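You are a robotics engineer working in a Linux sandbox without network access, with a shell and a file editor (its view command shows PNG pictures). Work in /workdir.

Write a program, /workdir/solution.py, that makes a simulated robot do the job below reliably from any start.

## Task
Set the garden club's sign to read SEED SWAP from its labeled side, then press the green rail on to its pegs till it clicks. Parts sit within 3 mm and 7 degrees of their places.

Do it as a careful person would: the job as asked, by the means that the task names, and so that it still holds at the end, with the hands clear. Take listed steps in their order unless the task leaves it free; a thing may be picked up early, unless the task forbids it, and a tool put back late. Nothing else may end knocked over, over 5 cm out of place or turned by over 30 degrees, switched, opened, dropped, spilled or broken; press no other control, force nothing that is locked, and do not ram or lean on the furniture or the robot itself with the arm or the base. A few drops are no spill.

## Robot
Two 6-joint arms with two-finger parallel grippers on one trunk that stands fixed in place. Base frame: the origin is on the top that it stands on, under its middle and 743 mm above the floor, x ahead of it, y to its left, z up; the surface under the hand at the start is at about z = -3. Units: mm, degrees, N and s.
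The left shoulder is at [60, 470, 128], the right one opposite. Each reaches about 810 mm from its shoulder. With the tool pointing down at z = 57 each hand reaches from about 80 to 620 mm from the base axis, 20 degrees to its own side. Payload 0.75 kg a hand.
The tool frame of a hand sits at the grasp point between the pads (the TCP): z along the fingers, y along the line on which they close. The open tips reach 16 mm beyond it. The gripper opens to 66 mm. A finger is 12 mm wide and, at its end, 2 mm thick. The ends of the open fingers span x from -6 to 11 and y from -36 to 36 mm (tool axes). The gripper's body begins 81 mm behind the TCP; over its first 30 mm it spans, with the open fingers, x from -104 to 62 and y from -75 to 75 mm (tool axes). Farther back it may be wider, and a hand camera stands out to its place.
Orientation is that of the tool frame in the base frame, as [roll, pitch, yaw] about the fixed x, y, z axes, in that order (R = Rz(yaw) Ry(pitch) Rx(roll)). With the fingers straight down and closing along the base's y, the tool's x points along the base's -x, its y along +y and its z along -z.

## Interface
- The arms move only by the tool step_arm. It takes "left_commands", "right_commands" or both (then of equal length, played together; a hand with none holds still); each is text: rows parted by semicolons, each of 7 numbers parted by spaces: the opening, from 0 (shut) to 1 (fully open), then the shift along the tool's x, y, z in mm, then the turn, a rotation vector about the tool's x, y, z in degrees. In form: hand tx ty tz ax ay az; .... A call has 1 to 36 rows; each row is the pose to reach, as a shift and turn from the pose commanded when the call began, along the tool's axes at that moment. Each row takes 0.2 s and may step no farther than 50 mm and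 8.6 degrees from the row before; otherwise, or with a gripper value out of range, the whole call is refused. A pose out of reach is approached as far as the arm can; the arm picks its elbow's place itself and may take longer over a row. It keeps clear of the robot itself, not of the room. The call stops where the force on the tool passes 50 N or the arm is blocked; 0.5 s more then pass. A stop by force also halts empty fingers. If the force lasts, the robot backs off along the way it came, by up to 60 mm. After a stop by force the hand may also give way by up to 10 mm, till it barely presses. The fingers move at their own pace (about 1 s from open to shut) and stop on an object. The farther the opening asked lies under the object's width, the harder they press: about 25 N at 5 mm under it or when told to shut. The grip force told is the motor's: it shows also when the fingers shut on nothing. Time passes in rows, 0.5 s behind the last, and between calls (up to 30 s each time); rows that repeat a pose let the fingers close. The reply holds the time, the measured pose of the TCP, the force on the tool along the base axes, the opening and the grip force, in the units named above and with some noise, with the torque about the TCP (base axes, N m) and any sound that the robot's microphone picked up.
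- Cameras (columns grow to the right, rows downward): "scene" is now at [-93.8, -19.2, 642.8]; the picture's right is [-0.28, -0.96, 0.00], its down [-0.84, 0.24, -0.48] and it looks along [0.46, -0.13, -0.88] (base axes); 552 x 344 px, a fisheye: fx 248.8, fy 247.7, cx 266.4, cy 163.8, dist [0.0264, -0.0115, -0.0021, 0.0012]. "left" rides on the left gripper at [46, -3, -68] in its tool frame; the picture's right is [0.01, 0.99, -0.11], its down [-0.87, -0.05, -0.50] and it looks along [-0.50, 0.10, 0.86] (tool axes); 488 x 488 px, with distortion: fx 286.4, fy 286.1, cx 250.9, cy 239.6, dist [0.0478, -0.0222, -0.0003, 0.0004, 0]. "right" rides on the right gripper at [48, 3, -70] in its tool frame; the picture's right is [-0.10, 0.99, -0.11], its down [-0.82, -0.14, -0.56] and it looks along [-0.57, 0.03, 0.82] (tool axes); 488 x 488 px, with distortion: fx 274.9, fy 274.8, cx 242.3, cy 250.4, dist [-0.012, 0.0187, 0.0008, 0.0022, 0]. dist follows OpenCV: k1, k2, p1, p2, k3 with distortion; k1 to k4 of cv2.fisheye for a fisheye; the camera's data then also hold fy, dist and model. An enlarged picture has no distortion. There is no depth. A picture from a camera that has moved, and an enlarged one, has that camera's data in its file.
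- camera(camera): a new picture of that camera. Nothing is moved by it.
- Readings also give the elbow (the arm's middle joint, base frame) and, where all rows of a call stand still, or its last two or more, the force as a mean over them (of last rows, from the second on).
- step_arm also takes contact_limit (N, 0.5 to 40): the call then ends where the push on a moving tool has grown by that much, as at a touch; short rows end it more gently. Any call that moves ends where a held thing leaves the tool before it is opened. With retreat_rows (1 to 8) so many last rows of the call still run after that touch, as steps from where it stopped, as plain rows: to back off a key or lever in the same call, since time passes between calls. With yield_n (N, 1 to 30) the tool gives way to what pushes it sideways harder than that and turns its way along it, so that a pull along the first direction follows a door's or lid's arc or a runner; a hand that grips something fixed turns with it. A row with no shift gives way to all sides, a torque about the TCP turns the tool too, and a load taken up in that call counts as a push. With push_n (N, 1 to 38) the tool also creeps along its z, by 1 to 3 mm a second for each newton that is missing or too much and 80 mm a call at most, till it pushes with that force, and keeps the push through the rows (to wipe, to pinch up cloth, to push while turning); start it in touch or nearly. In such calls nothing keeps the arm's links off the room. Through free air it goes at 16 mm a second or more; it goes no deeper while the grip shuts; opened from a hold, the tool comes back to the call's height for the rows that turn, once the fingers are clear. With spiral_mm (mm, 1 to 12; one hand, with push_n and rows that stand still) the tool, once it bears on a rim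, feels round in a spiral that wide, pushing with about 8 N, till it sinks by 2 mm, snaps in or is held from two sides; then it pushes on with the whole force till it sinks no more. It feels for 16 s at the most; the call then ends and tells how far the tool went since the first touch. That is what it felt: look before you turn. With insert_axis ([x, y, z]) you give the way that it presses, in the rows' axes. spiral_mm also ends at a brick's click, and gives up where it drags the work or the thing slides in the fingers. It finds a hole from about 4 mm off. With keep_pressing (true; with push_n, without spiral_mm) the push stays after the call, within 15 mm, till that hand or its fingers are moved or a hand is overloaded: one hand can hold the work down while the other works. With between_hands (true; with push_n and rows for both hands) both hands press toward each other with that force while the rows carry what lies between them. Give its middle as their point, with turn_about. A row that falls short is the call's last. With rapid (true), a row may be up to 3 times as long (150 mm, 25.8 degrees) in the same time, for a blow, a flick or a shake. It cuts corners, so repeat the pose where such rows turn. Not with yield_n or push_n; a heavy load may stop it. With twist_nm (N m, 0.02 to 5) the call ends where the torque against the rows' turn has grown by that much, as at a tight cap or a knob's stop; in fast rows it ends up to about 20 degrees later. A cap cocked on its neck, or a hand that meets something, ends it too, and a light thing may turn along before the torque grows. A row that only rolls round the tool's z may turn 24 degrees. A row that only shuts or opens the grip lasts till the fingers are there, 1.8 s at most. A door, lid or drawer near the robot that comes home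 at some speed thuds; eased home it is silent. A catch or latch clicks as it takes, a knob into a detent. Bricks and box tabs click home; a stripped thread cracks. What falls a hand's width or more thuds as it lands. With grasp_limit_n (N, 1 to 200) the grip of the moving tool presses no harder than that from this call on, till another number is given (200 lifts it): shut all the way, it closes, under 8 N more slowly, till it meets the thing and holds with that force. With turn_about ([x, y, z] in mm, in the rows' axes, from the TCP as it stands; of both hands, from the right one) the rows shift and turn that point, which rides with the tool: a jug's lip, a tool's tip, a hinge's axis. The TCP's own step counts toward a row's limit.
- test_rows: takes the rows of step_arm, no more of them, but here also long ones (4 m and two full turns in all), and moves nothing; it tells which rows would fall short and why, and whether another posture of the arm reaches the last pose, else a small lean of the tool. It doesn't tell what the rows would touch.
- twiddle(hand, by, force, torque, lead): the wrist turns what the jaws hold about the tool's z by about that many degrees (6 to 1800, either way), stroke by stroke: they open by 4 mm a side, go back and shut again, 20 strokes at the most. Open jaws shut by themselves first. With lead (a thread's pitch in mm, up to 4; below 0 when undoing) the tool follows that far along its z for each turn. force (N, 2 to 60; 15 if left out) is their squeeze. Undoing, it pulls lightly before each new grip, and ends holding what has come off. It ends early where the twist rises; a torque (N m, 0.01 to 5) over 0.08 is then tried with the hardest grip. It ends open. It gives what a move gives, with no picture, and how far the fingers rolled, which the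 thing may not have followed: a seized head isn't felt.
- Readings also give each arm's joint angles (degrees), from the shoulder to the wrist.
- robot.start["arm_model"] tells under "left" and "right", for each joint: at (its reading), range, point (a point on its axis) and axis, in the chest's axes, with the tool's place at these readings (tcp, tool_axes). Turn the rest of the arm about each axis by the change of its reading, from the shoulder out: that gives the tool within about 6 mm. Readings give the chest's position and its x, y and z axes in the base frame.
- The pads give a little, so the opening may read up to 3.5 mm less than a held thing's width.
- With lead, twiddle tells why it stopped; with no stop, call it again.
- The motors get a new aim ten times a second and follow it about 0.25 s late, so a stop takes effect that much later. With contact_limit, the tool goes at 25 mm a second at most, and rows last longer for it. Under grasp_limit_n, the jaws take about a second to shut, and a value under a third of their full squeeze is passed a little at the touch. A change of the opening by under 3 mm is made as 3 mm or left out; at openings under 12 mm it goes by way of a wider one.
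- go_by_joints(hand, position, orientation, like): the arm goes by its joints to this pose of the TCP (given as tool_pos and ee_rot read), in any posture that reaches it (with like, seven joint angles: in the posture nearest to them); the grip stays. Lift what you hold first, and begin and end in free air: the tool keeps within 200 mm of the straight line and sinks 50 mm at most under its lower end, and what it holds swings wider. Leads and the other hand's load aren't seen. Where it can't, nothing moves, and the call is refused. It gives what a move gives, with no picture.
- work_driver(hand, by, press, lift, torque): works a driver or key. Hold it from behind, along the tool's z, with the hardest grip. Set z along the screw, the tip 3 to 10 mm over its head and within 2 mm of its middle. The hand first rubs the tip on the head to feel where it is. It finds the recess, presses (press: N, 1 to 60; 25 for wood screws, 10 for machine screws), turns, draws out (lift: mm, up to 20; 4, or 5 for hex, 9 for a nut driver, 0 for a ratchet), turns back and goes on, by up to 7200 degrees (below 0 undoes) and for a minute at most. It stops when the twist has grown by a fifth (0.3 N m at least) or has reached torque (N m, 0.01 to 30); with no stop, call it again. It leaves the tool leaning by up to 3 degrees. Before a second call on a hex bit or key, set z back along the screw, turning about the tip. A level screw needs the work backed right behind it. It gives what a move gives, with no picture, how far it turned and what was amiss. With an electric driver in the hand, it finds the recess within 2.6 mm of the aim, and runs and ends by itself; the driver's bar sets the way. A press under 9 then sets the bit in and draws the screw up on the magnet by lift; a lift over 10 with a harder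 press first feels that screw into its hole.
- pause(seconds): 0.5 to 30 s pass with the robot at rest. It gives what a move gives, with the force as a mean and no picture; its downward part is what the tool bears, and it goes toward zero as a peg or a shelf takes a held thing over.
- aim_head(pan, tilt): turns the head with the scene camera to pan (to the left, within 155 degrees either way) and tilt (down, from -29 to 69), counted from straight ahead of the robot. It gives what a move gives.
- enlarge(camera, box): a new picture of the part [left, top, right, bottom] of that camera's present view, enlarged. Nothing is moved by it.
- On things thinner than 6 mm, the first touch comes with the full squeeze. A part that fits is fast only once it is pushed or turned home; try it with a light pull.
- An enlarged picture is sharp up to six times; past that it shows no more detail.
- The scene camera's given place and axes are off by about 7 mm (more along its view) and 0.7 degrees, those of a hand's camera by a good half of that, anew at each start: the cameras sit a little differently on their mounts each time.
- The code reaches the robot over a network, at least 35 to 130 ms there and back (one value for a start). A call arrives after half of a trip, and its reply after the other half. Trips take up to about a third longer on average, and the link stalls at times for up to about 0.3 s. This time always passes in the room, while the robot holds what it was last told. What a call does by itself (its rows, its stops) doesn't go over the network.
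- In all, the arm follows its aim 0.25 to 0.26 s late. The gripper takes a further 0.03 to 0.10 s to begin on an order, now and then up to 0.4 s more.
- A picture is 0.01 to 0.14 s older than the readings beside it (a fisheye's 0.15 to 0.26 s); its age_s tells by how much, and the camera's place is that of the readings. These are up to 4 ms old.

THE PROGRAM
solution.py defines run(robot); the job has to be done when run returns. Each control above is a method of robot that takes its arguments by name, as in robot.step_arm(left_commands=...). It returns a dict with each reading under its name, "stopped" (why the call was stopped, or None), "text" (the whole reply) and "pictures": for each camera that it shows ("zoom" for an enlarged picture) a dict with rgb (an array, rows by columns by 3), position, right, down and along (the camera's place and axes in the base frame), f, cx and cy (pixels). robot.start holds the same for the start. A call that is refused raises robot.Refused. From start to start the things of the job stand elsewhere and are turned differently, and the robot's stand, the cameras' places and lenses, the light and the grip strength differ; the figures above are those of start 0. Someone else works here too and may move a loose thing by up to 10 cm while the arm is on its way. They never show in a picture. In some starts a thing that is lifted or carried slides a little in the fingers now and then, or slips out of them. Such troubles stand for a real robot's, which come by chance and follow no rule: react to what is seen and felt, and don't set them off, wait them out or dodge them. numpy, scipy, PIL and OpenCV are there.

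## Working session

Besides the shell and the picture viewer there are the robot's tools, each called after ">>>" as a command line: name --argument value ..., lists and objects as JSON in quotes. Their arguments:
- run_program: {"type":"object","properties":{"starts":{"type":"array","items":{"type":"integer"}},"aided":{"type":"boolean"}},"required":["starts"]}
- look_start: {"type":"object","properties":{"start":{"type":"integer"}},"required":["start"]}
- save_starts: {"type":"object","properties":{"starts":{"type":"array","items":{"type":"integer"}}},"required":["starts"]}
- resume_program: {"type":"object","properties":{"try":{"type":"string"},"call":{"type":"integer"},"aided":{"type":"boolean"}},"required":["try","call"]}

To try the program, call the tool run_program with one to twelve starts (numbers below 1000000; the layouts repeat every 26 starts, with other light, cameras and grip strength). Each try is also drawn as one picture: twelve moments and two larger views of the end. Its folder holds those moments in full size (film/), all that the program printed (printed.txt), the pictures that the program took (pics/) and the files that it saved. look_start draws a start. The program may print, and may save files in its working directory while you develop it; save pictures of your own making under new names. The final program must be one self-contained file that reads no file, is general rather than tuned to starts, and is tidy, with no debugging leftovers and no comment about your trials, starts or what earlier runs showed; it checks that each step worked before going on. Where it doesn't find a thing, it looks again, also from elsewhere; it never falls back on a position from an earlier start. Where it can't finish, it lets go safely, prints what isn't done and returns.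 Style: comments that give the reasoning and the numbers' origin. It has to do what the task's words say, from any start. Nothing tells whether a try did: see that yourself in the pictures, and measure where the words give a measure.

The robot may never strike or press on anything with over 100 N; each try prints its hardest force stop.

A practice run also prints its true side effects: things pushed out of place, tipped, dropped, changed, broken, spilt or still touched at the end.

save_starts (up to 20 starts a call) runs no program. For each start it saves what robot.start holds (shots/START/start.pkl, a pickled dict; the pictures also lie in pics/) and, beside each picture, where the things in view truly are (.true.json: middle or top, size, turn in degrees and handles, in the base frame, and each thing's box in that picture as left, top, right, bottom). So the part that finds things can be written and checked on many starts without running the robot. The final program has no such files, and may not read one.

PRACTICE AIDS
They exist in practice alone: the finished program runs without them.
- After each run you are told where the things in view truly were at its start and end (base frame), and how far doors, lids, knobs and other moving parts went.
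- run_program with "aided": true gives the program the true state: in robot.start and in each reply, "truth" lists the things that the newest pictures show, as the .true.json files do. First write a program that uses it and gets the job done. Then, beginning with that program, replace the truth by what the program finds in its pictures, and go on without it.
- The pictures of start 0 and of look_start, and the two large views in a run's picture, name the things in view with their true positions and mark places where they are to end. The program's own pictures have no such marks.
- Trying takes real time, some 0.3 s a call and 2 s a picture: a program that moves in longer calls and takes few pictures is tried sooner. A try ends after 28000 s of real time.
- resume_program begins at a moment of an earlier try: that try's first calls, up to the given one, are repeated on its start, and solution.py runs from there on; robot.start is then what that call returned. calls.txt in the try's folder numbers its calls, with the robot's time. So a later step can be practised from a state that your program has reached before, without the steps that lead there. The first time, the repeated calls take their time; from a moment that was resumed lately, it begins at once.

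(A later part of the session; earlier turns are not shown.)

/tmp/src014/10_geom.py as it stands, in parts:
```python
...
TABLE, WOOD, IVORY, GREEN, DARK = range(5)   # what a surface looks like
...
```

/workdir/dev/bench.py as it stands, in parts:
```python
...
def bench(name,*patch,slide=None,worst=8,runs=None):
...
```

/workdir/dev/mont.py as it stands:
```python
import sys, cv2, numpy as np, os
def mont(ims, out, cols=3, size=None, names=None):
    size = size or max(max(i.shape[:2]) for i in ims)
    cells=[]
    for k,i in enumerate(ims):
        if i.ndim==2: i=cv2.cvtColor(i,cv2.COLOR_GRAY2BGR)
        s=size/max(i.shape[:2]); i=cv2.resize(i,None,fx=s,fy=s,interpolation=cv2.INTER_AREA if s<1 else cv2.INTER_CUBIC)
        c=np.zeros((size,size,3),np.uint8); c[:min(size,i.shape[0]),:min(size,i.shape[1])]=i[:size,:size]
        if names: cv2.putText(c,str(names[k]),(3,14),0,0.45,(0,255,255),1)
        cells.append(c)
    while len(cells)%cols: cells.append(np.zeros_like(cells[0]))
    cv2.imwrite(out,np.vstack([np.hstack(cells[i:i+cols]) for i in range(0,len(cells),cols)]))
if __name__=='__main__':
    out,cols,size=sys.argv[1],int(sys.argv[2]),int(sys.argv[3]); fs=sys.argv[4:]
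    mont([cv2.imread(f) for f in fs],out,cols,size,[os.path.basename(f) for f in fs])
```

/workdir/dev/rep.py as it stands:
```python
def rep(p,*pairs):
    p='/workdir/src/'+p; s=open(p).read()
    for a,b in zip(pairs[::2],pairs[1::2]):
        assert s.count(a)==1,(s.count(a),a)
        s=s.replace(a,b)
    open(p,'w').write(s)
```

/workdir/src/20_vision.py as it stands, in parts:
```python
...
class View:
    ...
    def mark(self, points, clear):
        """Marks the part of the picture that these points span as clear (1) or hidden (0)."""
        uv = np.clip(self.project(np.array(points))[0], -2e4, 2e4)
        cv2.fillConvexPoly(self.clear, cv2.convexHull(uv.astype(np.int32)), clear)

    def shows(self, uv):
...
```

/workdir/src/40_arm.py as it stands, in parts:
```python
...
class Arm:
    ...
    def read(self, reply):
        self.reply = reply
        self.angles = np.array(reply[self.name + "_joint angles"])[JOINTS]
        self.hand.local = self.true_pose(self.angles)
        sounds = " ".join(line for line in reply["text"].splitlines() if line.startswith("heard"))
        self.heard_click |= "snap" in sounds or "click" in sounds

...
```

```bash
cd /workdir; cat src/60_tiles.py src/70_rail.py src/90_run.py; cat dev/hooks.py dev/mk.sh dev/sum.sh
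```

```text
# ------------------------------------------------------------- moving a tile
def pick(world, arm, source, side, lean):
    """Takes a tile by its faces and draws it out of its slot."""
    rack, slot = source
    tile = rack.tiles[slot]
    goal = grip_pose(source, side, lean)
    arm.opening = OPEN
    arm.swing(raised(goal, carrying_height(rack)))
    look(world, arm, rack, after_travel=True)
    arm.opening = 30.0
    arm.move(raised(goal, 42))      # the fingertips are now 15 mm over the tile
    if look(world, arm, rack).support(tile)[0] < 0.4:
        raise Trouble("a tile isn't in its slot")
    arm.move(goal, 10)
    for _ in range(4):
        look(world, arm, rack)
        off = gap(arm.pose, goal)
        dbg('pick off', rack.world[:3, :3].T @ off[:3], rack.world[:3, :3].T @ off[3:])
        # Off its middle the fingers would push the light holder aside.
        if abs(off[:3] @ rack.world[:3, 1]) < 1 and norm(off[:2]) < 3 and abs(off[5]) < 1:
            break
        arm.nudge(arm.pose[:3, 3], off)
    arm.grasp(tile)
    rack.tiles[slot], tile.read = None, False
    look(world, arm, rack, corners(tile), loose={tile: [0.7, 0.7, 0.3, 0.5, 0.5, 1]})
    arm.lift(tile.point(0, 0, 0), 20)
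    arm.move(raised(goal, carrying_height(rack)), 15)
    if not arm.feels(tile):
        raise Trouble("a tile slipped out of the fingers")


def hover(world, arm, rack, mouth, zoom):
    """Brings the held tile's foot to some 5 mm over a slot's mouth. The mouth's
    bevel catches a foot up to 1.3 mm off, and going down adds some 0.6 mm."""
    tile = arm.held
    for tolerance in np.linspace(0.6, 1.3, 8):
        look(world, arm, rack, zoom)
        x, y, z, roll, pitch, yaw = twist(inv(mouth) @ tile.world)
        dbg('low', twist(inv(mouth) @ tile.world))
        if z > 12 or np.hypot(roll, pitch) > 2.5:
            arm.move(raised(mouth, 6) @ inv(tile.local), 6)
        elif z < 2:
            arm.lift(tile.point(0, 0, 0), 5 - z)
        elif max(abs(x), abs(y) + abs(np.radians(yaw)) * TILE[0] / 2) > tolerance:
            arm.nudge(tile.point(0, 0, 0), gap(tile.world, mouth))
        else:
            return True
    return False


def insert(world, arm, rack, mouth):
    """Lowers the held tile into a slot. It goes in two stages, so that a tile that
    stands on the rim is pressed only lightly; it is then lifted and aimed anew."""
    tile = arm.held
    zoom = [apply(mouth, [x, y, 0]) for x in (-30, 30) for y in (-15, 15)]

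    def depth():
        return mouth[2, 3] - tile.world[2, 3]

    def sinks(goal, least):
        arm.lift(tile.point(0, 0, 0), depth() - goal)
        look(world, arm, rack, zoom)
        dbg('sunk', goal, twist(inv(mouth) @ tile.world), arm.force)
        return depth() > least and arm.force[2] < 12      # friction alone shows up to 5 N

    for _ in range(8):
        if hover(world, arm, rack, mouth, zoom):
            free_height = arm.pose[2, 3]
            if sinks(5.5, 2.5) and sinks(11.5, 7):
                return
            dbg('MISSED')
            arm.lift(tile.point(0, 0, 0), max(free_height - arm.pose[2, 3], 5))
    raise Trouble("a tile doesn't go into its slot")


def place(world, arm, target, turned):
    """Carries the held tile to a slot and lets it go once it is inside."""
    rack, slot = target
    tile = arm.held
    seat = rack.world @ rack.seat(slot, turned)
    mouth = raised(seat, (rack.dims[2] - rack.floor) * rack.size)
    arm.swing(raised(seat, carrying_height(rack)) @ inv(tile.local))
    look(world, arm, rack, after_travel=True)
    for _ in range(3):      # over the neighbours, which leave 4 mm on either side
        arm.move(raised(seat, TILE[2] * rack.size + 12) @ inv(tile.local))
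        look(world, arm, rack)
        dbg('mid', twist(inv(seat) @ tile.world))
        if norm(gap(tile.world, seat)[:2]) < 3:
            break
    arm.move(raised(mouth, 6) @ inv(tile.local), 12)
    insert(world, arm, rack, mouth)
    arm.release()
    rack.take(tile, slot, turned)
    fit = look(world, arm, rack, corners(tile), loose={tile: [0.5, 0.5, 5, 1, 1, 1]})
    dbg('seated', twist(inv(seat) @ tile.world), '%.2f' % fit.support(tile)[0])
    if fit.support(tile)[0] < 0.5 or tile.world[2, 3] - seat[2, 3] > 2.5:
        arm.grasp(tile)
        rack.tiles[slot] = None
        raise Trouble("a tile didn't settle in its slot")
    rack.take(tile, slot, turned)
    arm.rise()


def put_away(world, arm):
    """Puts the held tile into the nearest free slot, a holder's if there is one."""
    tile = arm.held
    options = []
    for rack in world.racks:
        for slot, turned in product(range(len(rack.slots)), (False, True)):
            goal = rack.world @ rack.seat(slot, turned) @ inv(tile.local)
            if not rack.tiles[slot] and arm.reaches(goal) and arm.reaches(raised(goal, carrying_height(rack))):
                options.append((rack.is_stand, norm(gap(arm.pose, goal)), Place(rack, slot), turned))
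    if not options:
        raise Trouble("no free slot is within reach")
    place(world, arm, *min(options, key=lambda option: option[:2])[2:])


# ------------------------------------------------------------------- the rail
RAIL_IN_HAND = [6.0, 0.3, 1.5, 1.0, 2.0, 0.4]     # a plain bar doesn't show where along it the hand is
TIP_CLEARANCE = 3.5      # fingertips over the rail's underside while they hold it
HARDEST_PRESS = 45.0     # a push fit takes up to 32 N, and the robot stops at 50 N


def rail_seat(world):
    """The rail's pose on the posts; either end may go on either peg."""
    stand = world.stand
    turned = stand.world[:3, 0] @ world.rail.world[:3, 0] < 0
    return stand.world @ pose([0, 0, POST[2] * stand.size], (0, 0, 180 * turned))


def choose_hand(world, arms, x, z, rail_poses):
    """An arm, and its tool's pose in the rail's frame, with the fingertips
    near (x, 0, z) and as upright as it can for all these poses of the rail."""
    options = sorted(product((0, -20, 20, -40, 40), (1, -1), (0, 12, -12, 24, -24)),
                     key=lambda option: abs(option[0]) + abs(option[2]))
    nearest = sorted(arms, key=lambda arm: -arm.side * world.stand.world[1, 3])
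    for (shift, side, lean), arm in product(options, nearest):
        tool = pose([x + shift, 0, z]) @ pointing_down(90 - 90 * side, lean) @ pose(-TIP)
        if all(arm.reaches(T @ tool) for T in rail_poses):
            dbg('rail grip', arm.name, shift, side, lean)
            make_room(arms, arm)
            return arm, tool
    raise Trouble("the rail is out of the arms' reach")


def pick_rail(world, arms):
    """Takes the rail by its long sides, lifts it, and returns the arm."""
    rail = world.rail
    arm, tool = choose_hand(world, arms, 0, TIP_CLEARANCE, (rail.world, raised(rail.world, 50), raised(rail_seat(world), 45)))
    goal = rail.world @ tool
    arm.opening = OPEN
    arm.swing(arm.within_reach(raised(goal, 150)))
    look(world, arm, rail, after_travel=True)
    arm.opening = 48.0
    arm.move(raised(goal, 35))
    look(world, arm, rail)
    for _ in range(4):
        off = gap(arm.pose, goal)
        off[:3] -= rail.world[:3, 0] * np.clip(off[:3] @ rail.world[:3, 0], -8, 8)     # along the rail it matters little
        dbg('pick off', rail.world[:3, :3].T @ off[:3], rail.world[:3, :3].T @ off[3:])
        if norm(off[:2]) < 2 and abs(off[2]) < 2 and abs(off[5]) < 1.5:
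            break
        arm.move(displaced(arm.pose, off), 8)
        look(world, arm, rail)
    arm.grasp(rail)
    rail.local[1, 3] = 0      # the fingers have drawn it to their middle
    arm.move(raised(arm.pose, 45), 8)
    arm.move(arm.within_reach(raised(goal, CLEAR_Z + 10)), 12)
    if not arm.feels(rail):
        raise Trouble("the rail slipped out of the fingers")
    return arm


def end_views(world):
    """Close pictures of both posts by the scene camera, and their freedom.
    Enlargements agree with each other only to about 0.05 degrees, so each
    gets a frame of its own."""
    around = [[world.stand.point(end * x, y, z) for x in (150, 215) for y in (-30, 30) for z in (30, 125)] for end in (-1, 1)]
    views = [View(world.picture(points, 3), Frame(parent=world.eye)) for points in around]
    return views, {view.frame: [0, 0, 0, 0.08, 0.08, 0.05] for view in views}


def hole_offsets(world):
    """Where the lower ends of the two holes are, counted from the feet of their pegs."""
    holes = np.array([[-PEG_X, 0, 0], [PEG_X, 0, 0]]) * world.scale
    return apply(inv(rail_seat(world)) @ world.rail.world, holes) - holes


def look_at_rail(world, arm):
    """The hand's camera tells the held rail's height and slope, the scene camera where its ends are."""
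    rail = world.rail
    views, free = end_views(world)
    free.update({arm.hand: [3, 3, 3, 0.7, 0.7, 0.7], rail: RAIL_IN_HAND})
    guesses = [rail.local @ pose([x, 0, 0], (0, slope, 0)) for slope in (0, -4, 4) for x in (0, -8, 8, -16, 16)]
    share, fit, found = best_fit([arm.view()] + views, world.family(world.stand) + [rail], free,
                                 (24, 12, 6, 3), rail, guesses, [rail])
    if share < 0.5 or fit.support(world.stand)[0] < 0.5:
        dbg('rail not seen', share, fit.support(world.stand))
        raise Trouble("the rail isn't seen over the stand")
    arm.seen_at(found[arm.hand])
    rail.local = found[rail]
    dbg('rail', twist(inv(rail_seat(world)) @ world.rail.world), hole_offsets(world).round(1).tolist(), 'inhand', twist(world.rail.local)[:3], '%.2f %d' % fit.support(world.rail), '%.2f %d' % fit.support(world.stand), arm.force)


def lower_rail(world, arm):
    """Threads the held rail on to both pegs, whose tapered tops catch a hole up to 1.5 mm off."""
    rail = world.rail
    peg = (PEG_TOP - POST[2]) * world.scale

    def above(height):
        return raised(rail_seat(world), height) @ inv(rail.local)

    arm.swing(above(45))
    look(world, arm, world.stand, after_travel=True, loose={rail: RAIL_IN_HAND})
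    look_at_rail(world, arm)
    arm.move(above(peg + 12), 8)
    for _ in range(40):
        look_at_rail(world, arm)
        holes, middle = hole_offsets(world), rail.point(0, 0, 0)
        over = holes[:, 2] - peg
        caught = over < -4
        if caught.all():
            arm.lift(middle, -holes[:, 2].mean() - 1)
            return
        if np.ptp(over) > (10 if caught.any() else 5):      # it slopes too much, or one end stands on its peg
            arm.move(above(peg + 9), 6)
        elif norm(holes[~caught, :2]).max() < 1.3:
            arm.lift(middle, -max(3.0, over.min() + 4))
        elif over.min() < 1.5 and not caught.any():
            arm.lift(middle, 5 - over.min())
        else:
            arm.nudge(middle, gap(rail.world, rail_seat(world)))
    raise Trouble("the rail doesn't go on to both pegs")


def press_at(world, arms, x):
    """Presses on the rail's top with the shut fingers, which in a grip would slide
    down its sides. The soft arm adds some 5 N for each 3 mm that its aim sinks."""
    rail = world.rail
    arm, tool = choose_hand(world, arms, x, RAIL[2] * rail.size, (rail.world, raised(rail.world, 35)))
    arm.opening = 0.0
    arm.swing(raised(rail.world @ tool, 35))
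    arm.grip(0.0)
    look(world, arm, world.stand, after_travel=True)
    for _ in range(3):
        arm.move(raised(rail.world @ tool, 7), 8)
        look(world, arm, world.stand)
        dbg('tip', apply(inv(rail.world) @ arm.pose, TIP))
        if abs(apply(inv(rail.world) @ arm.pose, TIP)[1]) < 3:
            break
    clear, height = arm.aim, arm.pose[2, 3]
    for depth in range(6, 90, 3):
        if arm.heard_click or norm(arm.force) > HARDEST_PRESS or height - arm.pose[2, 3] > 30:
            break
        aim = arm.solve(raised(arm.forward(clear)[0], -depth), arm.aim)
        arm.send([(arm.aim + aim) / 2, aim, aim])
        dbg('press', depth, arm.force, gap(rail.world @ tool, arm.pose))
    arm.send(np.linspace(arm.aim, clear, 8))
    arm.move(raised(arm.pose, 30), 12)


# -------------------------------------------------------------------- the job
TRIES = 6      # for each step


def find_parts(world, arms):
    for arm in arms:
        arm.go_to_rest()
        arm.calibrated = arm.calibrated or arm.calibrate()
    views = take_stock(world, arms)
    find_label(world, arms, views[world.stand])
    read_letters(world, arms)
    for tile in world.tiles:
        tile.home = (tile.parent, tile.slot, tile.turned)
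    dbg('scale', world.scale, [(t.letter, t.turned) for t in world.tiles])


def set_tiles(world, arms):
    """Moves tiles till fresh pictures leave nothing more to do."""
    for arm in arms:
        if arm.held:
            put_away(world, arm)
    for _ in range(3):
        read_letters(world, arms)
        moves = Planner(world, arms).plan()
        if not moves:
            return
        for move in moves:
            dbg('MOVE', move.arm.name, move.lean, world.racks.index(move.source.rack), move.source.slot, '>', world.racks.index(move.target.rack), move.target.slot)
            make_room(arms, move.arm)
            pick(world, move.arm, move.source, move.source_side, move.lean)
            place(world, move.arm, move.target, move.arm.held.turned != (move.source_side != move.target_side))
        take_stock(world, arms)
    raise Trouble("the sign doesn't read right")


def put_rail_on(world, arms):
    if world.rail.parent is world.stand:
        return
    arm = next((arm for arm in arms if arm.held), None) or pick_rail(world, arms)
    for hand in arms:
        hand.heard_click = False
    lower_rail(world, arm)
    seat = rail_seat(world)
    arm.release()
    world.rail.local = seat
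    world.rail.attach(world.stand)
    arm.move(raised(arm.pose, 45), 10)


def press_rail(world, arms):
    """Presses in the middle, and near the ends only if that brings no click."""
    for x in (0, -140, 140, 0):
        if not any(arm.heard_click for arm in arms):
            press_at(world, arms, x)
    make_room(arms)
    if not any(arm.heard_click for arm in arms):
        raise Trouble("no click was heard")
    views, free = end_views(world)
    fit = Fit(views, world.family(world.stand), {**free, world.stand: sliding(4, 1), world.rail: [1, 1, 4, 1, 1, 0.3]})
    dbg('final rail', hole_offsets(world), fit.support(world.rail))
    if fit.support(world.rail)[0] < 0.6 or norm(hole_offsets(world)).max() > 3:
        for arm in arms:
            arm.heard_click = False
        raise Trouble("the rail doesn't lie on both posts")


def recover(world, arms):
    """After a step went wrong: hands up, and a fresh look at everything."""
    for arm in arms:
        if arm.held and not arm.feels(arm.held):
            arm.release()
        arm.rise()
    if any(arm.held is world.rail for arm in arms):
        world.survey()      # a parked hand would swing the rail against its own arm
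    else:
        take_stock(world, arms)


def let_go(arm):
    """Lowers what the hand holds to where it was taken from, and leaves."""
    if arm.held:
        arm.rise()
        goal = arm.taken_from @ inv(arm.held.local)
        arm.swing(arm.within_reach(raised(goal, TRAVEL_Z - goal[2, 3])))
        arm.move(raised(goal, 25), 10)
        borne = arm.force[2]
        for _ in range(8):
            if arm.force[2] < borne + 8:      # more than the joints' friction explains
                arm.lift(arm.pose[:3, 3], -3.5)
        arm.release()
    arm.park()


STEPS = (("find the parts", find_parts), ("set the tiles", set_tiles),
         ("put the rail on", put_rail_on), ("press the rail home", press_rail))


def run(robot):
    world = World(robot)
    arms = [Arm(robot, "left"), Arm(robot, "right")]
    for number, (task, step) in enumerate(STEPS):
        for attempt in range(TRIES):
            try:
                if attempt:
                    recover(world, arms)
                step(world, arms)
                break
            except (Trouble, robot.Refused) as trouble:
                print(f"Trying to {task}: {trouble}")
        else:
            for arm in arms:
                try:
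                    let_go(arm)
                except (Trouble, robot.Refused) as trouble:
                    print(f"Trying to let go: {trouble}")
            print("Not done:", ", ".join(task for task, _ in STEPS[number:]))
            return
    print("The sign reads SEED SWAP and the rail has clicked home.")


# ---- development hooks (not part of the final program)
import pickle as _pk, copy as _cp, time as _tm, traceback as _tb
np.set_printoptions(precision=2, suppress=True, linewidth=200)
_LOG = []; _N = [0, 0]; _TR = {}
def _draw(m, z=1.5):
    im=cv2.resize(m.view.rgb[...,::-1].clip(0,255).astype(np.uint8),None,fx=z,fy=z,interpolation=cv2.INTER_CUBIC)
    cs,_=cv2.findContours((cv2.resize(m.view.clear,None,fx=z,fy=z)>0.5).astype(np.uint8),cv2.RETR_LIST,cv2.CHAIN_APPROX_SIMPLE); cv2.drawContours(im,cs,-1,(255,128,0),1)
    uv=m.view.project(m.points())[0]; e=m.misses()
    for p,f,o,x in zip(uv,m.found,m.outline,e):
        if not (o or f): continue
        c=((0,255,0) if abs(x)<0.6 else (0,255,255) if abs(x)<1.5 else (255,0,255)) if f else (0,0,255)
        cv2.circle(im,tuple(int(round(k)) for k in np.clip(((p+.5)*z-.5)*16,-1e6,1e6)),14,c,-1,cv2.LINE_AA,4)
    return im
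_view_init = View.__init__
def _vi(self, picture, frame):
    _view_init(self, picture, frame); self.picture = picture; self.call = _N[0]
View.__init__ = _vi
def _state(f, frames):
    return dict(cls=type(f).__name__, local=f.local.copy(), size=f.size, parent=None if f.parent is None else frames.index(f.parent), stand=getattr(f,'is_stand',None))
_fit_init = Fit.__init__
def _fi(self, views, bodies, free, *a, **k):
    _fit_init(self, views, bodies, free, *a, **k)
    frames = list(bodies)
    for f in list(bodies) + [v.frame for v in views] + list(free):
        while f is not None:
            if f not in frames: frames.append(f)
            f = f.parent
    _LOG.append(('fit', _N[0], dict(frames=[_state(f, frames) for f in frames], n=len(bodies), free={frames.index(f): v for f, v in free.items()},
        views=[(v.call, frames.index(v.frame), np.packbits(v.clear > 0)) for v in views], support=self.support())))
    self._ims = [(m.view.call, _draw(m)) for m in self.matches]
    for c, im in self._ims: cv2.imwrite(f'fit_{c:03d}.jpg', im, [1, 85])
Fit.__init__ = _fi
class _Robot:
    def __init__(s, r): s._r = r; s.start = r.start; s.Refused = r.Refused
    def __getattr__(s, n):
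        def call(**k):
            r = getattr(s._r, n)(**k); _N[0] += 1
            keep = dict(r); keep['pictures'] = {c: dict(p, rgb=cv2.imencode('.png', p['rgb'])[1]) for c, p in r.get('pictures', {}).items()}
            _LOG.append((n, _N[0], k, keep))
            for t in r.get('truth', []): _TR[t['name']] = t
            if r.get('stopped'): print('  [%d] STOPPED' % _N[0], r['stopped'])
            for l in r['text'].split('\n'):
                if n in ('step_arm', 'pause', 'go_by_joints') and not l.startswith(('time', 'left_', 'right_', 'chest', 'head', 'left joints', 'right joints')): print('  [%d] >>' % _N[0], l)
            return r
        return call
def dbg(*a): print('[%d]' % _N[0], *[' '.join(str(x).split()).replace('[ ','[').replace('. ',' ').replace(' ]',']') for x in a])
_run = run
def run(robot):
    _LOG.append(('start', 0, {}, robot.start)); t0 = _tm.process_time()
    try: _run(_Robot(robot))
    except Exception as e: print('CRASH', repr(e), [(f.name, f.lineno) for f in _tb.extract_tb(e.__traceback__)])
    finally:
        _pk.dump(_LOG, open('log.pkl', 'wb')); print('cpu %.0f s' % (_tm.process_time() - t0) + ' ' * 2500 + '.')
#!/bin/bash
# mk.sh [experiment.py] : practice build with logging hooks
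cd /workdir; cat src/[0-8]*.py ${1:-src/90_run.py} dev/hooks.py > solution.py; [ -f dev/hooks2.py ] && cat dev/hooks2.py >> solution.py; python3 -c "import ast;ast.parse(open('solution.py').read())"
#!/bin/bash
cd /workdir/runs
for r in $1_start*; do f=$r/printed.txt; echo "== $r moves $(grep -c '] MOVE' $f) low $(grep -c '] low' $f) missed $(grep -c MISSED $f) press $(grep -c '] press' $f)"; grep -E "CRASH|FAIL|STOP|>>|Trying|Not done|TRUTH|The sign|not seen|SLID" $f | cut -c1-${2:-170} | head -${3:-10}; done
```

```bash
cd /workdir; cat dev/bench.py dev/rep.py dev/show.py; ls dev; cat dev/hooks2.py
```

```text
# open-loop replay of the hand-camera estimator on logged tile moves; variants are text patches of the source
import sys,os,re,glob,pickle,time
os.environ['OMP_NUM_THREADS']=os.environ['OPENBLAS_NUM_THREADS']='1'
import numpy as np, cv2
cv2.setNumThreads(1)
from multiprocessing import Pool
RUNS={'014_start6':320,'014_start7':480,'014_start9':420,'014_start10':350,'014_start11':390,'014_start12':234,'013_start3':999,'013_start1':208}
def replay(job):
    run,hi,patch,slide=job
    src=open('/workdir/dev/vt.py').read(); code=''.join(open(f).read() for f in sorted(glob.glob('/workdir/src/[1-8]*.py')))
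    for a,b in zip(patch[::2],patch[1::2]):
        assert a in code,a; code=code.replace(a,b)
    G={'CODE':code}; exec(re.sub(r"exec\(''.join.*","exec(CODE)",src),G); globals().update({k:v for k,v in G.items() if not k.startswith('__')})
    G['dbg']=lambda *x: os.environ.get('V') and print(run,n,*x)
    calls,fits=load(run); first={}
    for e in fits: first.setdefault(e[1],e)
    tags={int(m[1]):m[2] for l in open(f'/workdir/runs/{run}/printed.txt') if (m:=re.match(r'\[(\d+)\] (low|sunk|mid|seated|pick)',l))}
    out=[]; carry=None; corr=None; T={}; surveyed={}
    for n in sorted(k for k in calls if 0<k<=hi):
        if calls[n][0]=='step_arm': lastrep=calls[n][3]
        for t in calls[n][3].get('truth',[]):
            if 'tile' not in t['name']: T[t['name'],t['centre'][1]>0]=t
        if -n not in calls or n not in first or (run=='014_start12' and 127<n<190): continue
        L=calls[-n][2]; views,B,free=rebuild(calls,first[n]); anchor=B[L['anchor']]
        if not isinstance(anchor,Rack): continue
        class A(Arm):
            def __init__(s): pass
        class W(World):
            def __init__(s): pass
        w=W(); w.stand,w.racks,w.rail,w.tiles=B[0],B[:3],B[3],B[4:]
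        a=A(); a.name=L['arm']; a.eye=views[0].frame; a.hand=a.eye.parent; it=iter([getpic(calls,v.call) for v in views]); a.picture=G['enlarged']=lambda *p:next(it); a.robot=a.lens=None; a.reply=lastrep
        a.seen_at=lambda P:setattr(a.hand,'local',P)
        travel=free[a.hand][0]>5
        a.hand.local=L['before'] if travel or corr is None else displaced(L['before'],corr)
        a.held=next((t for t in w.tiles if not isinstance(t.parent,Rack)),None); a.pads=Frame(pose(PAD),a.hand); loose={}
        for t in w.tiles:
            if t is not a.held:
                t.local=t.parent.seat(t.slot,t.turned)
                if tags.get(n)=='seated' and norm(t.point(0,0,54)-apply(a.pose,PAD))<15: loose[t]=G.get('SETTLING',[0.3,0.3,0,0.5,0.5,1])
        if a.held:
            t=a.held
            if carry is None:
                P=inv(anchor.world)@t.world; k=int(np.argmin(abs(np.array(anchor.slots)*t.size-P[0,3])))
                t.parent,t.local=anchor,anchor.seat(k,P[0,0]<0); a.grip=lambda x:0; a.grasp(t); carry=(pose(PAD),t.local); continue
            elif travel:
                tags[n]='travel'
                if slide: carry=(carry[0],pose([slide[0],0,slide[1]],(0,slide[2],0))@carry[1])
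            a.pads.local,t.parent,t.local=carry[0],a.pads,carry[1]
        else: carry=None
        t0=time.process_time()
        try: f=look(w,a,anchor,[[0,0,0]] if len(views)>1 else None,travel,loose)
        except Trouble: out.append((run,n,'FAIL',np.zeros(9))); corr=None; continue
        corr=gap(L['after'],a.pose); t=a.held or next(iter(loose),None)
        if a.held: carry=(a.pads.local,t.local)
        if t is None: continue
        TT=[x for k in (n,n-1) for x in calls[k][3].get('truth',[]) if 'tile' in x['name']]; c=t.point(0,0,32)
        tt=min(TT,key=lambda x:norm(x['centre']-c)); rk=min((x for x in T.values() if anchor.name in x['name']),key=lambda x:norm(x['centre']-anchor.point(0,0,0)))
        d=np.array(tt['centre'])-[*rk['centre'][:2],rk['centre'][2]-rk['size'][2]/2]
        err=apply(inv(anchor.world),c)-anchor.world[:3,:3].T@d*anchor.size*anchor.dims[0]/rk['size'][0]
        ft=twist(inv(anchor.world)@t.world)[:3]; ft[0]-=min(np.array(anchor.slots)*t.size,key=lambda x:abs(x-ft[0])); ft[2]-=anchor.dims[2]*t.size
        out.append((run,n,tags.get(n,'?')+anchor.name[0],np.r_[err,ft,f.support(*w.family(anchor))[0],f.support(t)[0],time.process_time()-t0]))
        if os.environ.get('DRAW')==f'{run}:{n}':
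            for i,m in enumerate(f.matches): cv2.imwrite(f'/tmp/e{i}.png',draw(m))
    return out
def bench(name,*patch,slide=None,worst=8,runs=None):
    with Pool(2) as p: R=p.map(replay,[(r,h,patch,slide) for r,h in RUNS.items() if not runs or r in runs],1)
    rows=[]
    for o in R:
        S=np.array([r[3] for r in o if r[2].endswith('s')]); med=np.median(S[:,:3],0)
        for r in o:
            if r[2].endswith('s'): r[3][:3]-=med
            else: r[3][2]-=med[2]
            rows.append(r)
    print('==',name,'fails',[(r[0][-7:],r[1]) for r in rows if r[2]=='FAIL'],'cpu %.2f'%np.mean([r[3][8] for r in rows]))
    for tag in ('travels','mids','lows','sunks','seateds'):
        S=np.array([r[3] for r in rows if r[2]==tag]); I=S[S[:,5]<-3]
        print('  %-8s n=%3d x rms %.2f >1.3: %2d | z rms %.2f >2: %2d | sup %.2f (min %.2f) %.2f (min %.2f)'%(tag,len(S),np.sqrt(np.mean(S[:,0]**2)),(abs(S[:,0])>1.3).sum(),np.sqrt(np.mean(S[:,2]**2)),(abs(S[:,2])>2).sum(),S[:,6].mean(),S[:,6].min(),S[:,7].mean(),S[:,7].min()),'| inside y rms %.2f'%np.sqrt(np.mean(I[:,4]**2)) if len(I) else '')
    bad=sorted(rows,key=lambda r:-max(abs(r[3][0])*1.5,abs(r[3][2])))[:worst]
    print('  ','; '.join('%s:%d %s x%.1f z%.1f'%(r[0][2:3]+'_'+r[0][9:],r[1],r[2],r[3][0],r[3][2]) for r in bad),flush=True)
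    return rows
if __name__=='__main__': bench('current')
def rep(p,*pairs):
    p='/workdir/src/'+p; s=open(p).read()
    for a,b in zip(pairs[::2],pairs[1::2]):
        assert s.count(a)==1,(s.count(a),a)
        s=s.replace(a,b)
    open(p,'w').write(s)
import sys,os,shutil
from bench import *
from mont import mont
fs=[]
for a in sys.argv[1:]:
    run,n=a.split(':'); os.environ['DRAW']=a
    for i in (0,1):
        if os.path.exists(f'/tmp/e{i}.png'): os.remove(f'/tmp/e{i}.png')
    o=replay((run,int(n),(),None)); print([(r[1],r[2],r[3][[0,2,6,7]].round(1).tolist()) for r in o[-3:]])
    for i in (0,1):
        if os.path.exists(f'/tmp/e{i}.png'): fs.append(f'/tmp/{run[-2:]}_{n}_{i}.png'); shutil.move(f'/tmp/e{i}.png',fs[-1])
os.system('python3 mont.py /tmp/m.png 3 600 '+' '.join(fs))
an1.py
an2.py
an3.py
ba.py
bench.py
explore_lib.py
hooks.py
hooks2.py
jr.py
mk.sh
mont.py
plot.py
rep.py
show.py
sum.sh
t1.py
t10.py
t11.py
t12.py
t13.py
t14.py
t15.py
t16.py
t17.py
t18.py
t19.py
t2.py
t20.py
t21.py
t3.py
t4.py
t5.py
t6.py
t7.py
t8.py
t9.py
vt.py
x1.py
x2.py
x3.py
x4.py
_look = look
def look(world, arm, anchor, *a, **k):
    T0 = arm.pose; L = {b: b.local for b in list(k.get('loose') or {}) + ([arm.held] if arm.held else [])}; n = len(_LOG)
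    try: fit = _look(world, arm, anchor, *a, **k)
    except Trouble as e:
        dbg('LOOK FAILED', e, [round(float(e[2]['support'][0]), 2) for e in _LOG[n:] if e[0] == 'fit']); raise
    _LOG.append(('look', -_N[0], dict(arm=arm.name, angles=arm.angles.copy(), before=T0, after=arm.pose, anchor=world.bodies.index(anchor))))
    for c, im in fit._ims: cv2.imwrite(f'fit_{c:03d}.jpg', im, [1, 85])
    dbg('    look', arm.name[0], gap(T0, arm.pose).round(1), '%.2f %d' % fit.support(*world.family(anchor)), 'x%d' % sum(e[0] == 'fit' for e in _LOG[n:]),
        *['%s %.2f %d' % (twist(inv(L[b]) @ b.local).round(1), *fit.support(b)) for b in L])
    return fit
# truth watch: report things that move on their own
_LAST = {}
_getattr = _Robot.__getattr__
def _ga(s, n):
    f = _getattr(s, n)
    def call(**k):
        r = f(**k)
        for t in r.get('truth', []):
            if 'tile' in t['name'] and t['tilt'] > 8 and _N[0] > _LAST.get('tilt', 0) + 30: _LAST['tilt'] = _N[0]; dbg('TRUTH TILTED', t['name'], t['centre'], t['tilt'])
            if 'tile' in t['name'] or (t['name'] == 'top rail' and t['centre'][2] > 14): continue
            key = t['name'] + (str(t['centre'][1] > 0) if 'holder' in t['name'] else '')
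            v = np.array([*t['centre'], t['yaw']])
            if key in _LAST and np.abs(v - _LAST[key]).max() > 4: dbg('TRUTH MOVED', key, _LAST[key], v); _LAST[key] = v
            _LAST.setdefault(key, v)
        return r
    return call
_Robot.__getattr__ = _ga
```

```bash
cd /workdir/dev && python3 - <<'E'
from rep import rep
rep('20_vision.py','''        cv2.fillConvexPoly(self.clear, cv2.convexHull(uv.astype(np.int32)), clear)
''','''        cv2.fillConvexPoly(self.clear[3:-3, 3:-3], cv2.convexHull(uv.astype(np.int32) - 3), clear)
''')
s=open('bench.py').read()
s=s.replace("""'fails',[(r[0][-7:],r[1]) for r in rows if r[2]=='FAIL'],""","""'fails',sum(r[2]=='FAIL' for r in rows),[(r[0][-7:],r[1]) for r in rows if r[2]=='FAIL'][:4],""")
open('bench.py','w').write(s)
import numpy as np, cv2
a=np.zeros((20,20),np.float32); cv2.fillConvexPoly(a[3:-3,3:-3],cv2.convexHull(np.array([[-5,-5],[30,-5],[10,12]],np.int32)-3),1); print(a.sum(), a[:3].sum())
E
timeout 500 python3 -c "
from bench import *
bench('cur')"
```

```text
92.0 0.0
== cur fails 0 [] cpu 0.21
  travels  n= 60 x rms 0.42 >1.3:  1 | z rms 0.72 >2:  3 | sup 0.98 (min 0.89) 0.92 (min 0.59) 
  mids     n= 62 x rms 0.60 >1.3:  2 | z rms 0.71 >2:  2 | sup 0.97 (min 0.88) 0.97 (min 0.83) 
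  lows     n=219 x rms 1.16 >1.3:  5 | z rms 0.80 >2:  9 | sup 0.92 (min 0.76) 0.94 (min 0.80) 
  sunks    n=140 x rms 1.17 >1.3:  9 | z rms 0.72 >2:  4 | sup 0.90 (min 0.64) 0.94 (min 0.76) | inside y rms 0.31
  seateds  n= 58 x rms 0.34 >1.3:  0 | z rms 0.62 >2:  0 | sup 0.92 (min 0.79) 0.91 (min 0.64) | inside y rms 0.18
   4_7:477 sunks x-10.6 z-0.1; 4_7:471 lows x-10.0 z0.3; 4_7:474 lows x-9.9 z0.4; 4_7:468 sunks x-5.0 z-0.1; 4_7:438 lows x-4.7 z0.6; 4_7:378 lows x-4.4 z0.1; 4_7:381 lows x-3.8 z-0.2; 4_6:151 mids x-2.9 z-0.3
```

```bash
cd /workdir/dev && timeout 500 python3 show.py 014_start7:378 014_start7:438 014_start7:471; grep -nE "^\[(3[6-9][0-9]|4[2-7][0-9])\] (low|sunk|MISS|MOVE|mid|seated|SLID)" ../runs/014_start7/printed.txt | cut -c1-120
```

```text
[(372, 'lows', [-1.0, 0.9, 0.8, 1.0]), (375, 'lows', [-0.2, 0.5, 0.9, 1.0]), (378, 'lows', [-4.7, 0.9, 0.9, 1.0])]
[(432, 'lows', [-1.3, 0.7, 0.8, 1.0]), (435, 'sunks', [-0.8, 0.9, 0.8, 1.0]), (438, 'lows', [-4.9, 1.4, 0.8, 1.0])]
[(465, 'lows', [-0.8, 0.8, 1.0, 1.0]), (468, 'sunks', [-5.3, 0.7, 0.8, 1.0]), (471, 'lows', [-10.2, 1.1, 0.9, 1.0])]
235:[369] mid [0.05 -2.53 72.7 -0.09 -0.12 0.02]
237:[372] low [-1.44 0.44 5.22 -0.17 0.7 -0.34]
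239:[375] low [-0.83 -0.01 5.59 -0.24 0.84 -0.14]
241:[378] low [0.98 -0.06 5.89 -0.3 0.54 -0.02]
243:[381] low [0.08 -0.33 5.66 -0.36 0.55 0.01]
245:[384] sunk 5.5 [4.1 -0.57 0.79 -0.07 0.38 -0.07] [-0.1 1.1 3.1]
246:[384] MISSED
248:[387] low [2.3 -0.22 4.76 -0.26 0.01 0.01]
250:[390] low [-0.86 0.47 4.65 -0.33 0.99 0.04]
252:[393] low [-0.36 0.37 4.86 -0.35 0.89 -0.05]
254:[396] sunk 5.5 [2.85 -0.34 0.76 0.94 0.16 0.04] [0.6 5.5 3.7]
255:[396] MISSED
257:[399] low [2.55 0.67 1.51 -0.15 0.38 0.06]
272:[420] low [1.57 0.48 4.18 0.09 0.5 -0.14]
274:[423] low [-8.13 0.11 3.91 0.46 0.63 -0.1]
276:[426] low [6.25 -0.73 4.72 0.28 -0.85 -0.16]
278:[429] low [0.62 -1 3.69 0.48 0.58 0.2]
280:[432] low [0.31 -0.46 3.56 0.3 0.72 -0.04]
282:[435] sunk 5.5 [-2.44 -0.24 0.72 0.3 0.52 -0.05] [-0.8 -2.2 1.5]
283:[435] MISSED
285:[438] low [-3.14 -0.23 3.26 0.32 0.7 -0.07]
287:[441] low [0.87 0.56 3.62 0.29 0.11 0.04]
289:[444] low [1.97 0.5 3.17 0.48 0.34 0.14]
291:[447] low [0.31 -0.06 2.97 0.59 0.73 -0.08]
293:[450] sunk 5.5 [1.69 -0.15 0.73 0.64 0.53 -0.09] [0.4 -0.1 0.9]
294:[450] MISSED
296:[453] low [0.96 -0.18 4.28 0.55 0.39 -0.04]
298:[456] low [0.55 -0.21 4.28 0.59 0.56 0.02]
300:[459] sunk 5.5 [4.28 -0.47 0.66 0.64 0.3 -0.01] [0.5 2.6 2.2]
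301:[459] MISSED
303:[462] low [2.79 -0.14 5.18 0.57 -0.33 -0.08]
305:[465] low [0.01 0.47 4.74 0.57 0.39 -0.02]
307:[468] sunk 5.5 [3.85 0.19 0.65 0.6 0.29 -0.08] [-0.1 4.3 3.8]
308:[468] MISSED
310:[471] low [-0.11 1.11 2.04 0.69 0.62 -0.06]
312:[474] low [-0.23 0.22 2.06 0.6 0.73 0.18]
314:[477] sunk 5.5 [2.17 0.08 0.62 0.78 0.18 -0] [-1.8 -10 0.3]
315:[477] MISSED
```

View /tmp/m.png

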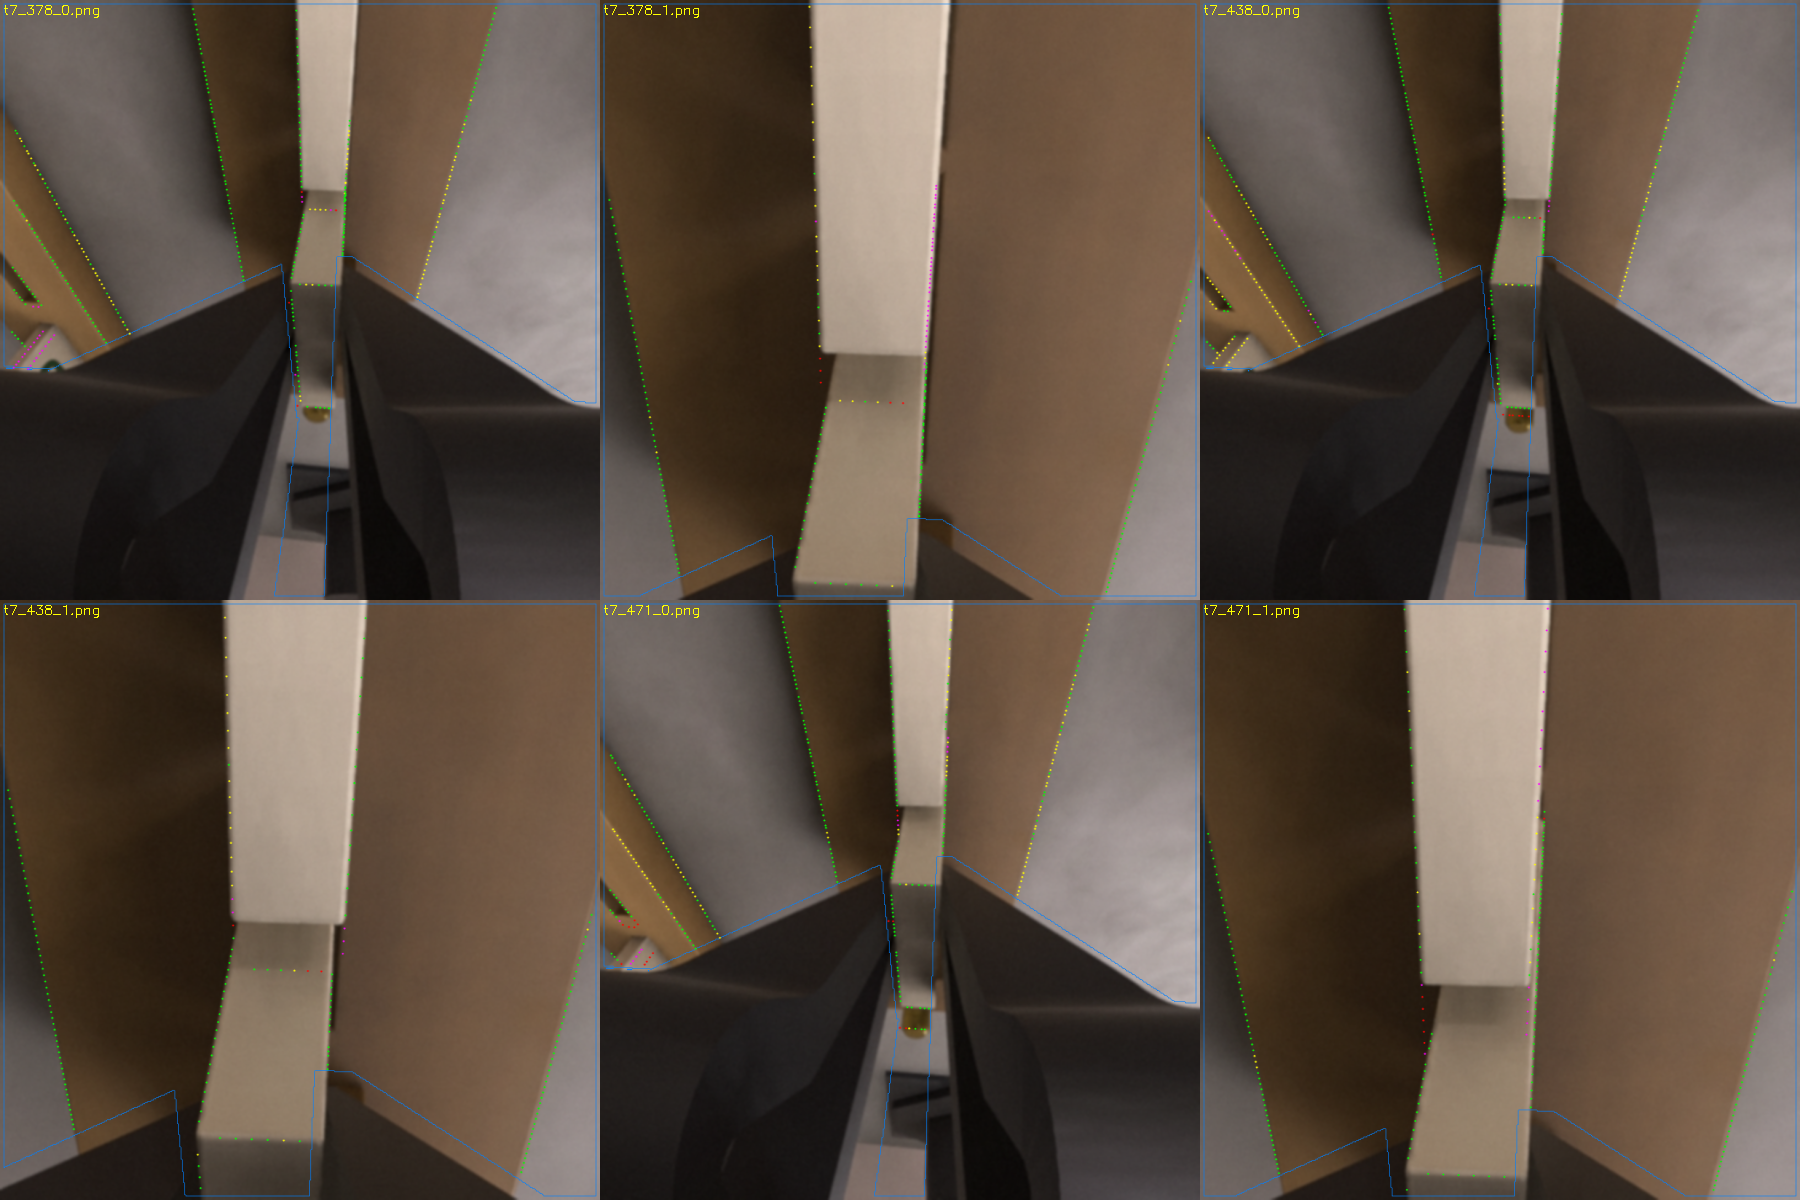

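```bash
cd /workdir/dev && timeout 570 python3 -c "
from bench import *
A=('change = np.abs(light) / 0.05','change = np.abs(light) / np.where((before == IVORY) & (after == IVORY), 0.12, 0.05)[:, None]')
B=('best = max(best, (share * min(1, count / 5), fit','best = max(best, (share * min(1, count / 5) - 0.05 * (guess is not guesses[0]), fit')
C=('[(0, 0), (-4, 0), (4, 0)], (12, 6, 3, 3)','[(0, 0), (-4, 0), (4, 0)], (20, 10, 5, 3, 3)')
bench('A',*A)
bench('AB',*A,*B)
bench('ABC',*A,*B,*C)
bench('BC',*B,*C)
"
```

```text
== A fails 0 [] cpu 0.41
  travels  n= 60 x rms 0.42 >1.3:  1 | z rms 0.72 >2:  3 | sup 0.98 (min 0.89) 0.88 (min 0.54) 
  mids     n= 62 x rms 0.51 >1.3:  1 | z rms 0.73 >2:  2 | sup 0.97 (min 0.87) 0.93 (min 0.73) 
  lows     n=219 x rms 0.42 >1.3:  0 | z rms 0.71 >2:  5 | sup 0.91 (min 0.70) 0.92 (min 0.66) 
  sunks    n=140 x rms 0.73 >1.3:  9 | z rms 0.66 >2:  2 | sup 0.90 (min 0.62) 0.91 (min 0.64) | inside y rms 0.30
  seateds  n= 58 x rms 0.42 >1.3:  1 | z rms 0.61 >2:  0 | sup 0.90 (min 0.78) 0.86 (min 0.55) | inside y rms 0.18
   4_12:87 sunks x3.6 z-0.7; 4_9:99 sunks x-2.2 z2.1; 3_3:122 sunks x-2.1 z1.4; 4_9:41 sunks x-2.1 z-0.2; 4_9:167 lowh x-2.0 z-0.4; 4_9:93 mids x-0.7 z3.0; 4_9:96 lows x-0.8 z2.9; 4_9:348 sunkh x-1.9 z-0.4
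== AB fails 0 [] cpu 0.40
  travels  n= 60 x rms 0.41 >1.3:  1 | z rms 0.71 >2:  3 | sup 0.98 (min 0.89) 0.88 (min 0.54) 
  mids     n= 62 x rms 0.51 >1.3:  1 | z rms 0.72 >2:  2 | sup 0.97 (min 0.87) 0.93 (min 0.73) 
  lows     n=219 x rms 0.42 >1.3:  0 | z rms 0.70 >2:  5 | sup 0.91 (min 0.70) 0.92 (min 0.71) 
  sunks    n=140 x rms 0.62 >1.3:  6 | z rms 0.61 >2:  2 | sup 0.89 (min 0.62) 0.91 (min 0.64) | inside y rms 0.30
  seateds  n= 58 x rms 0.35 >1.3:  0 | z rms 0.63 >2:  0 | sup 0.90 (min 0.78) 0.86 (min 0.55) | inside y rms 0.18
   4_9:99 sunks x-2.2 z2.1; 3_3:122 sunks x-2.1 z1.3; 4_9:93 mids x-0.7 z3.0; 4_9:167 lowh x-2.0 z-0.2; 4_9:96 lows x-0.8 z2.9; 4_9:348 sunkh x-1.9 z-0.4; 4_9:91 travels x0.1 z2.7; 4_7:279 mids x1.0 z2.7
== ABC fails 1 [('_start9', 274)] cpu 0.41
  travels  n= 60 x rms 0.42 >1.3:  1 | z rms 0.66 >2:  2 | sup 0.97 (min 0.89) 0.88 (min 0.54) 
  mids     n= 62 x rms 0.52 >1.3:  1 | z rms 0.66 >2:  2 | sup 0.96 (min 0.86) 0.92 (min 0.73) 
  lows     n=219 x rms 0.46 >1.3:  1 | z rms 0.67 >2:  2 | sup 0.91 (min 0.70) 0.92 (min 0.69) 
  sunks    n=139 x rms 0.67 >1.3:  7 | z rms 0.57 >2:  0 | sup 0.90 (min 0.65) 0.91 (min 0.67) | inside y rms 0.30
  seateds  n= 58 x rms 0.35 >1.3:  0 | z rms 0.62 >2:  0 | sup 0.90 (min 0.77) 0.85 (min 0.55) | inside y rms 0.18
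   4_9:102 sunks x-3.0 z1.6; 4_7:41 lows x2.9 z0.1; 3_3:122 sunks x-2.1 z1.4; 4_6:151 mids x-2.0 z-0.2; 4_9:99 sunks x-2.0 z1.0; 4_9:167 lowh x-2.0 z-0.2; 4_9:348 sunkh x-1.9 z-0.4; 4_7:279 mids x1.0 z2.6
```

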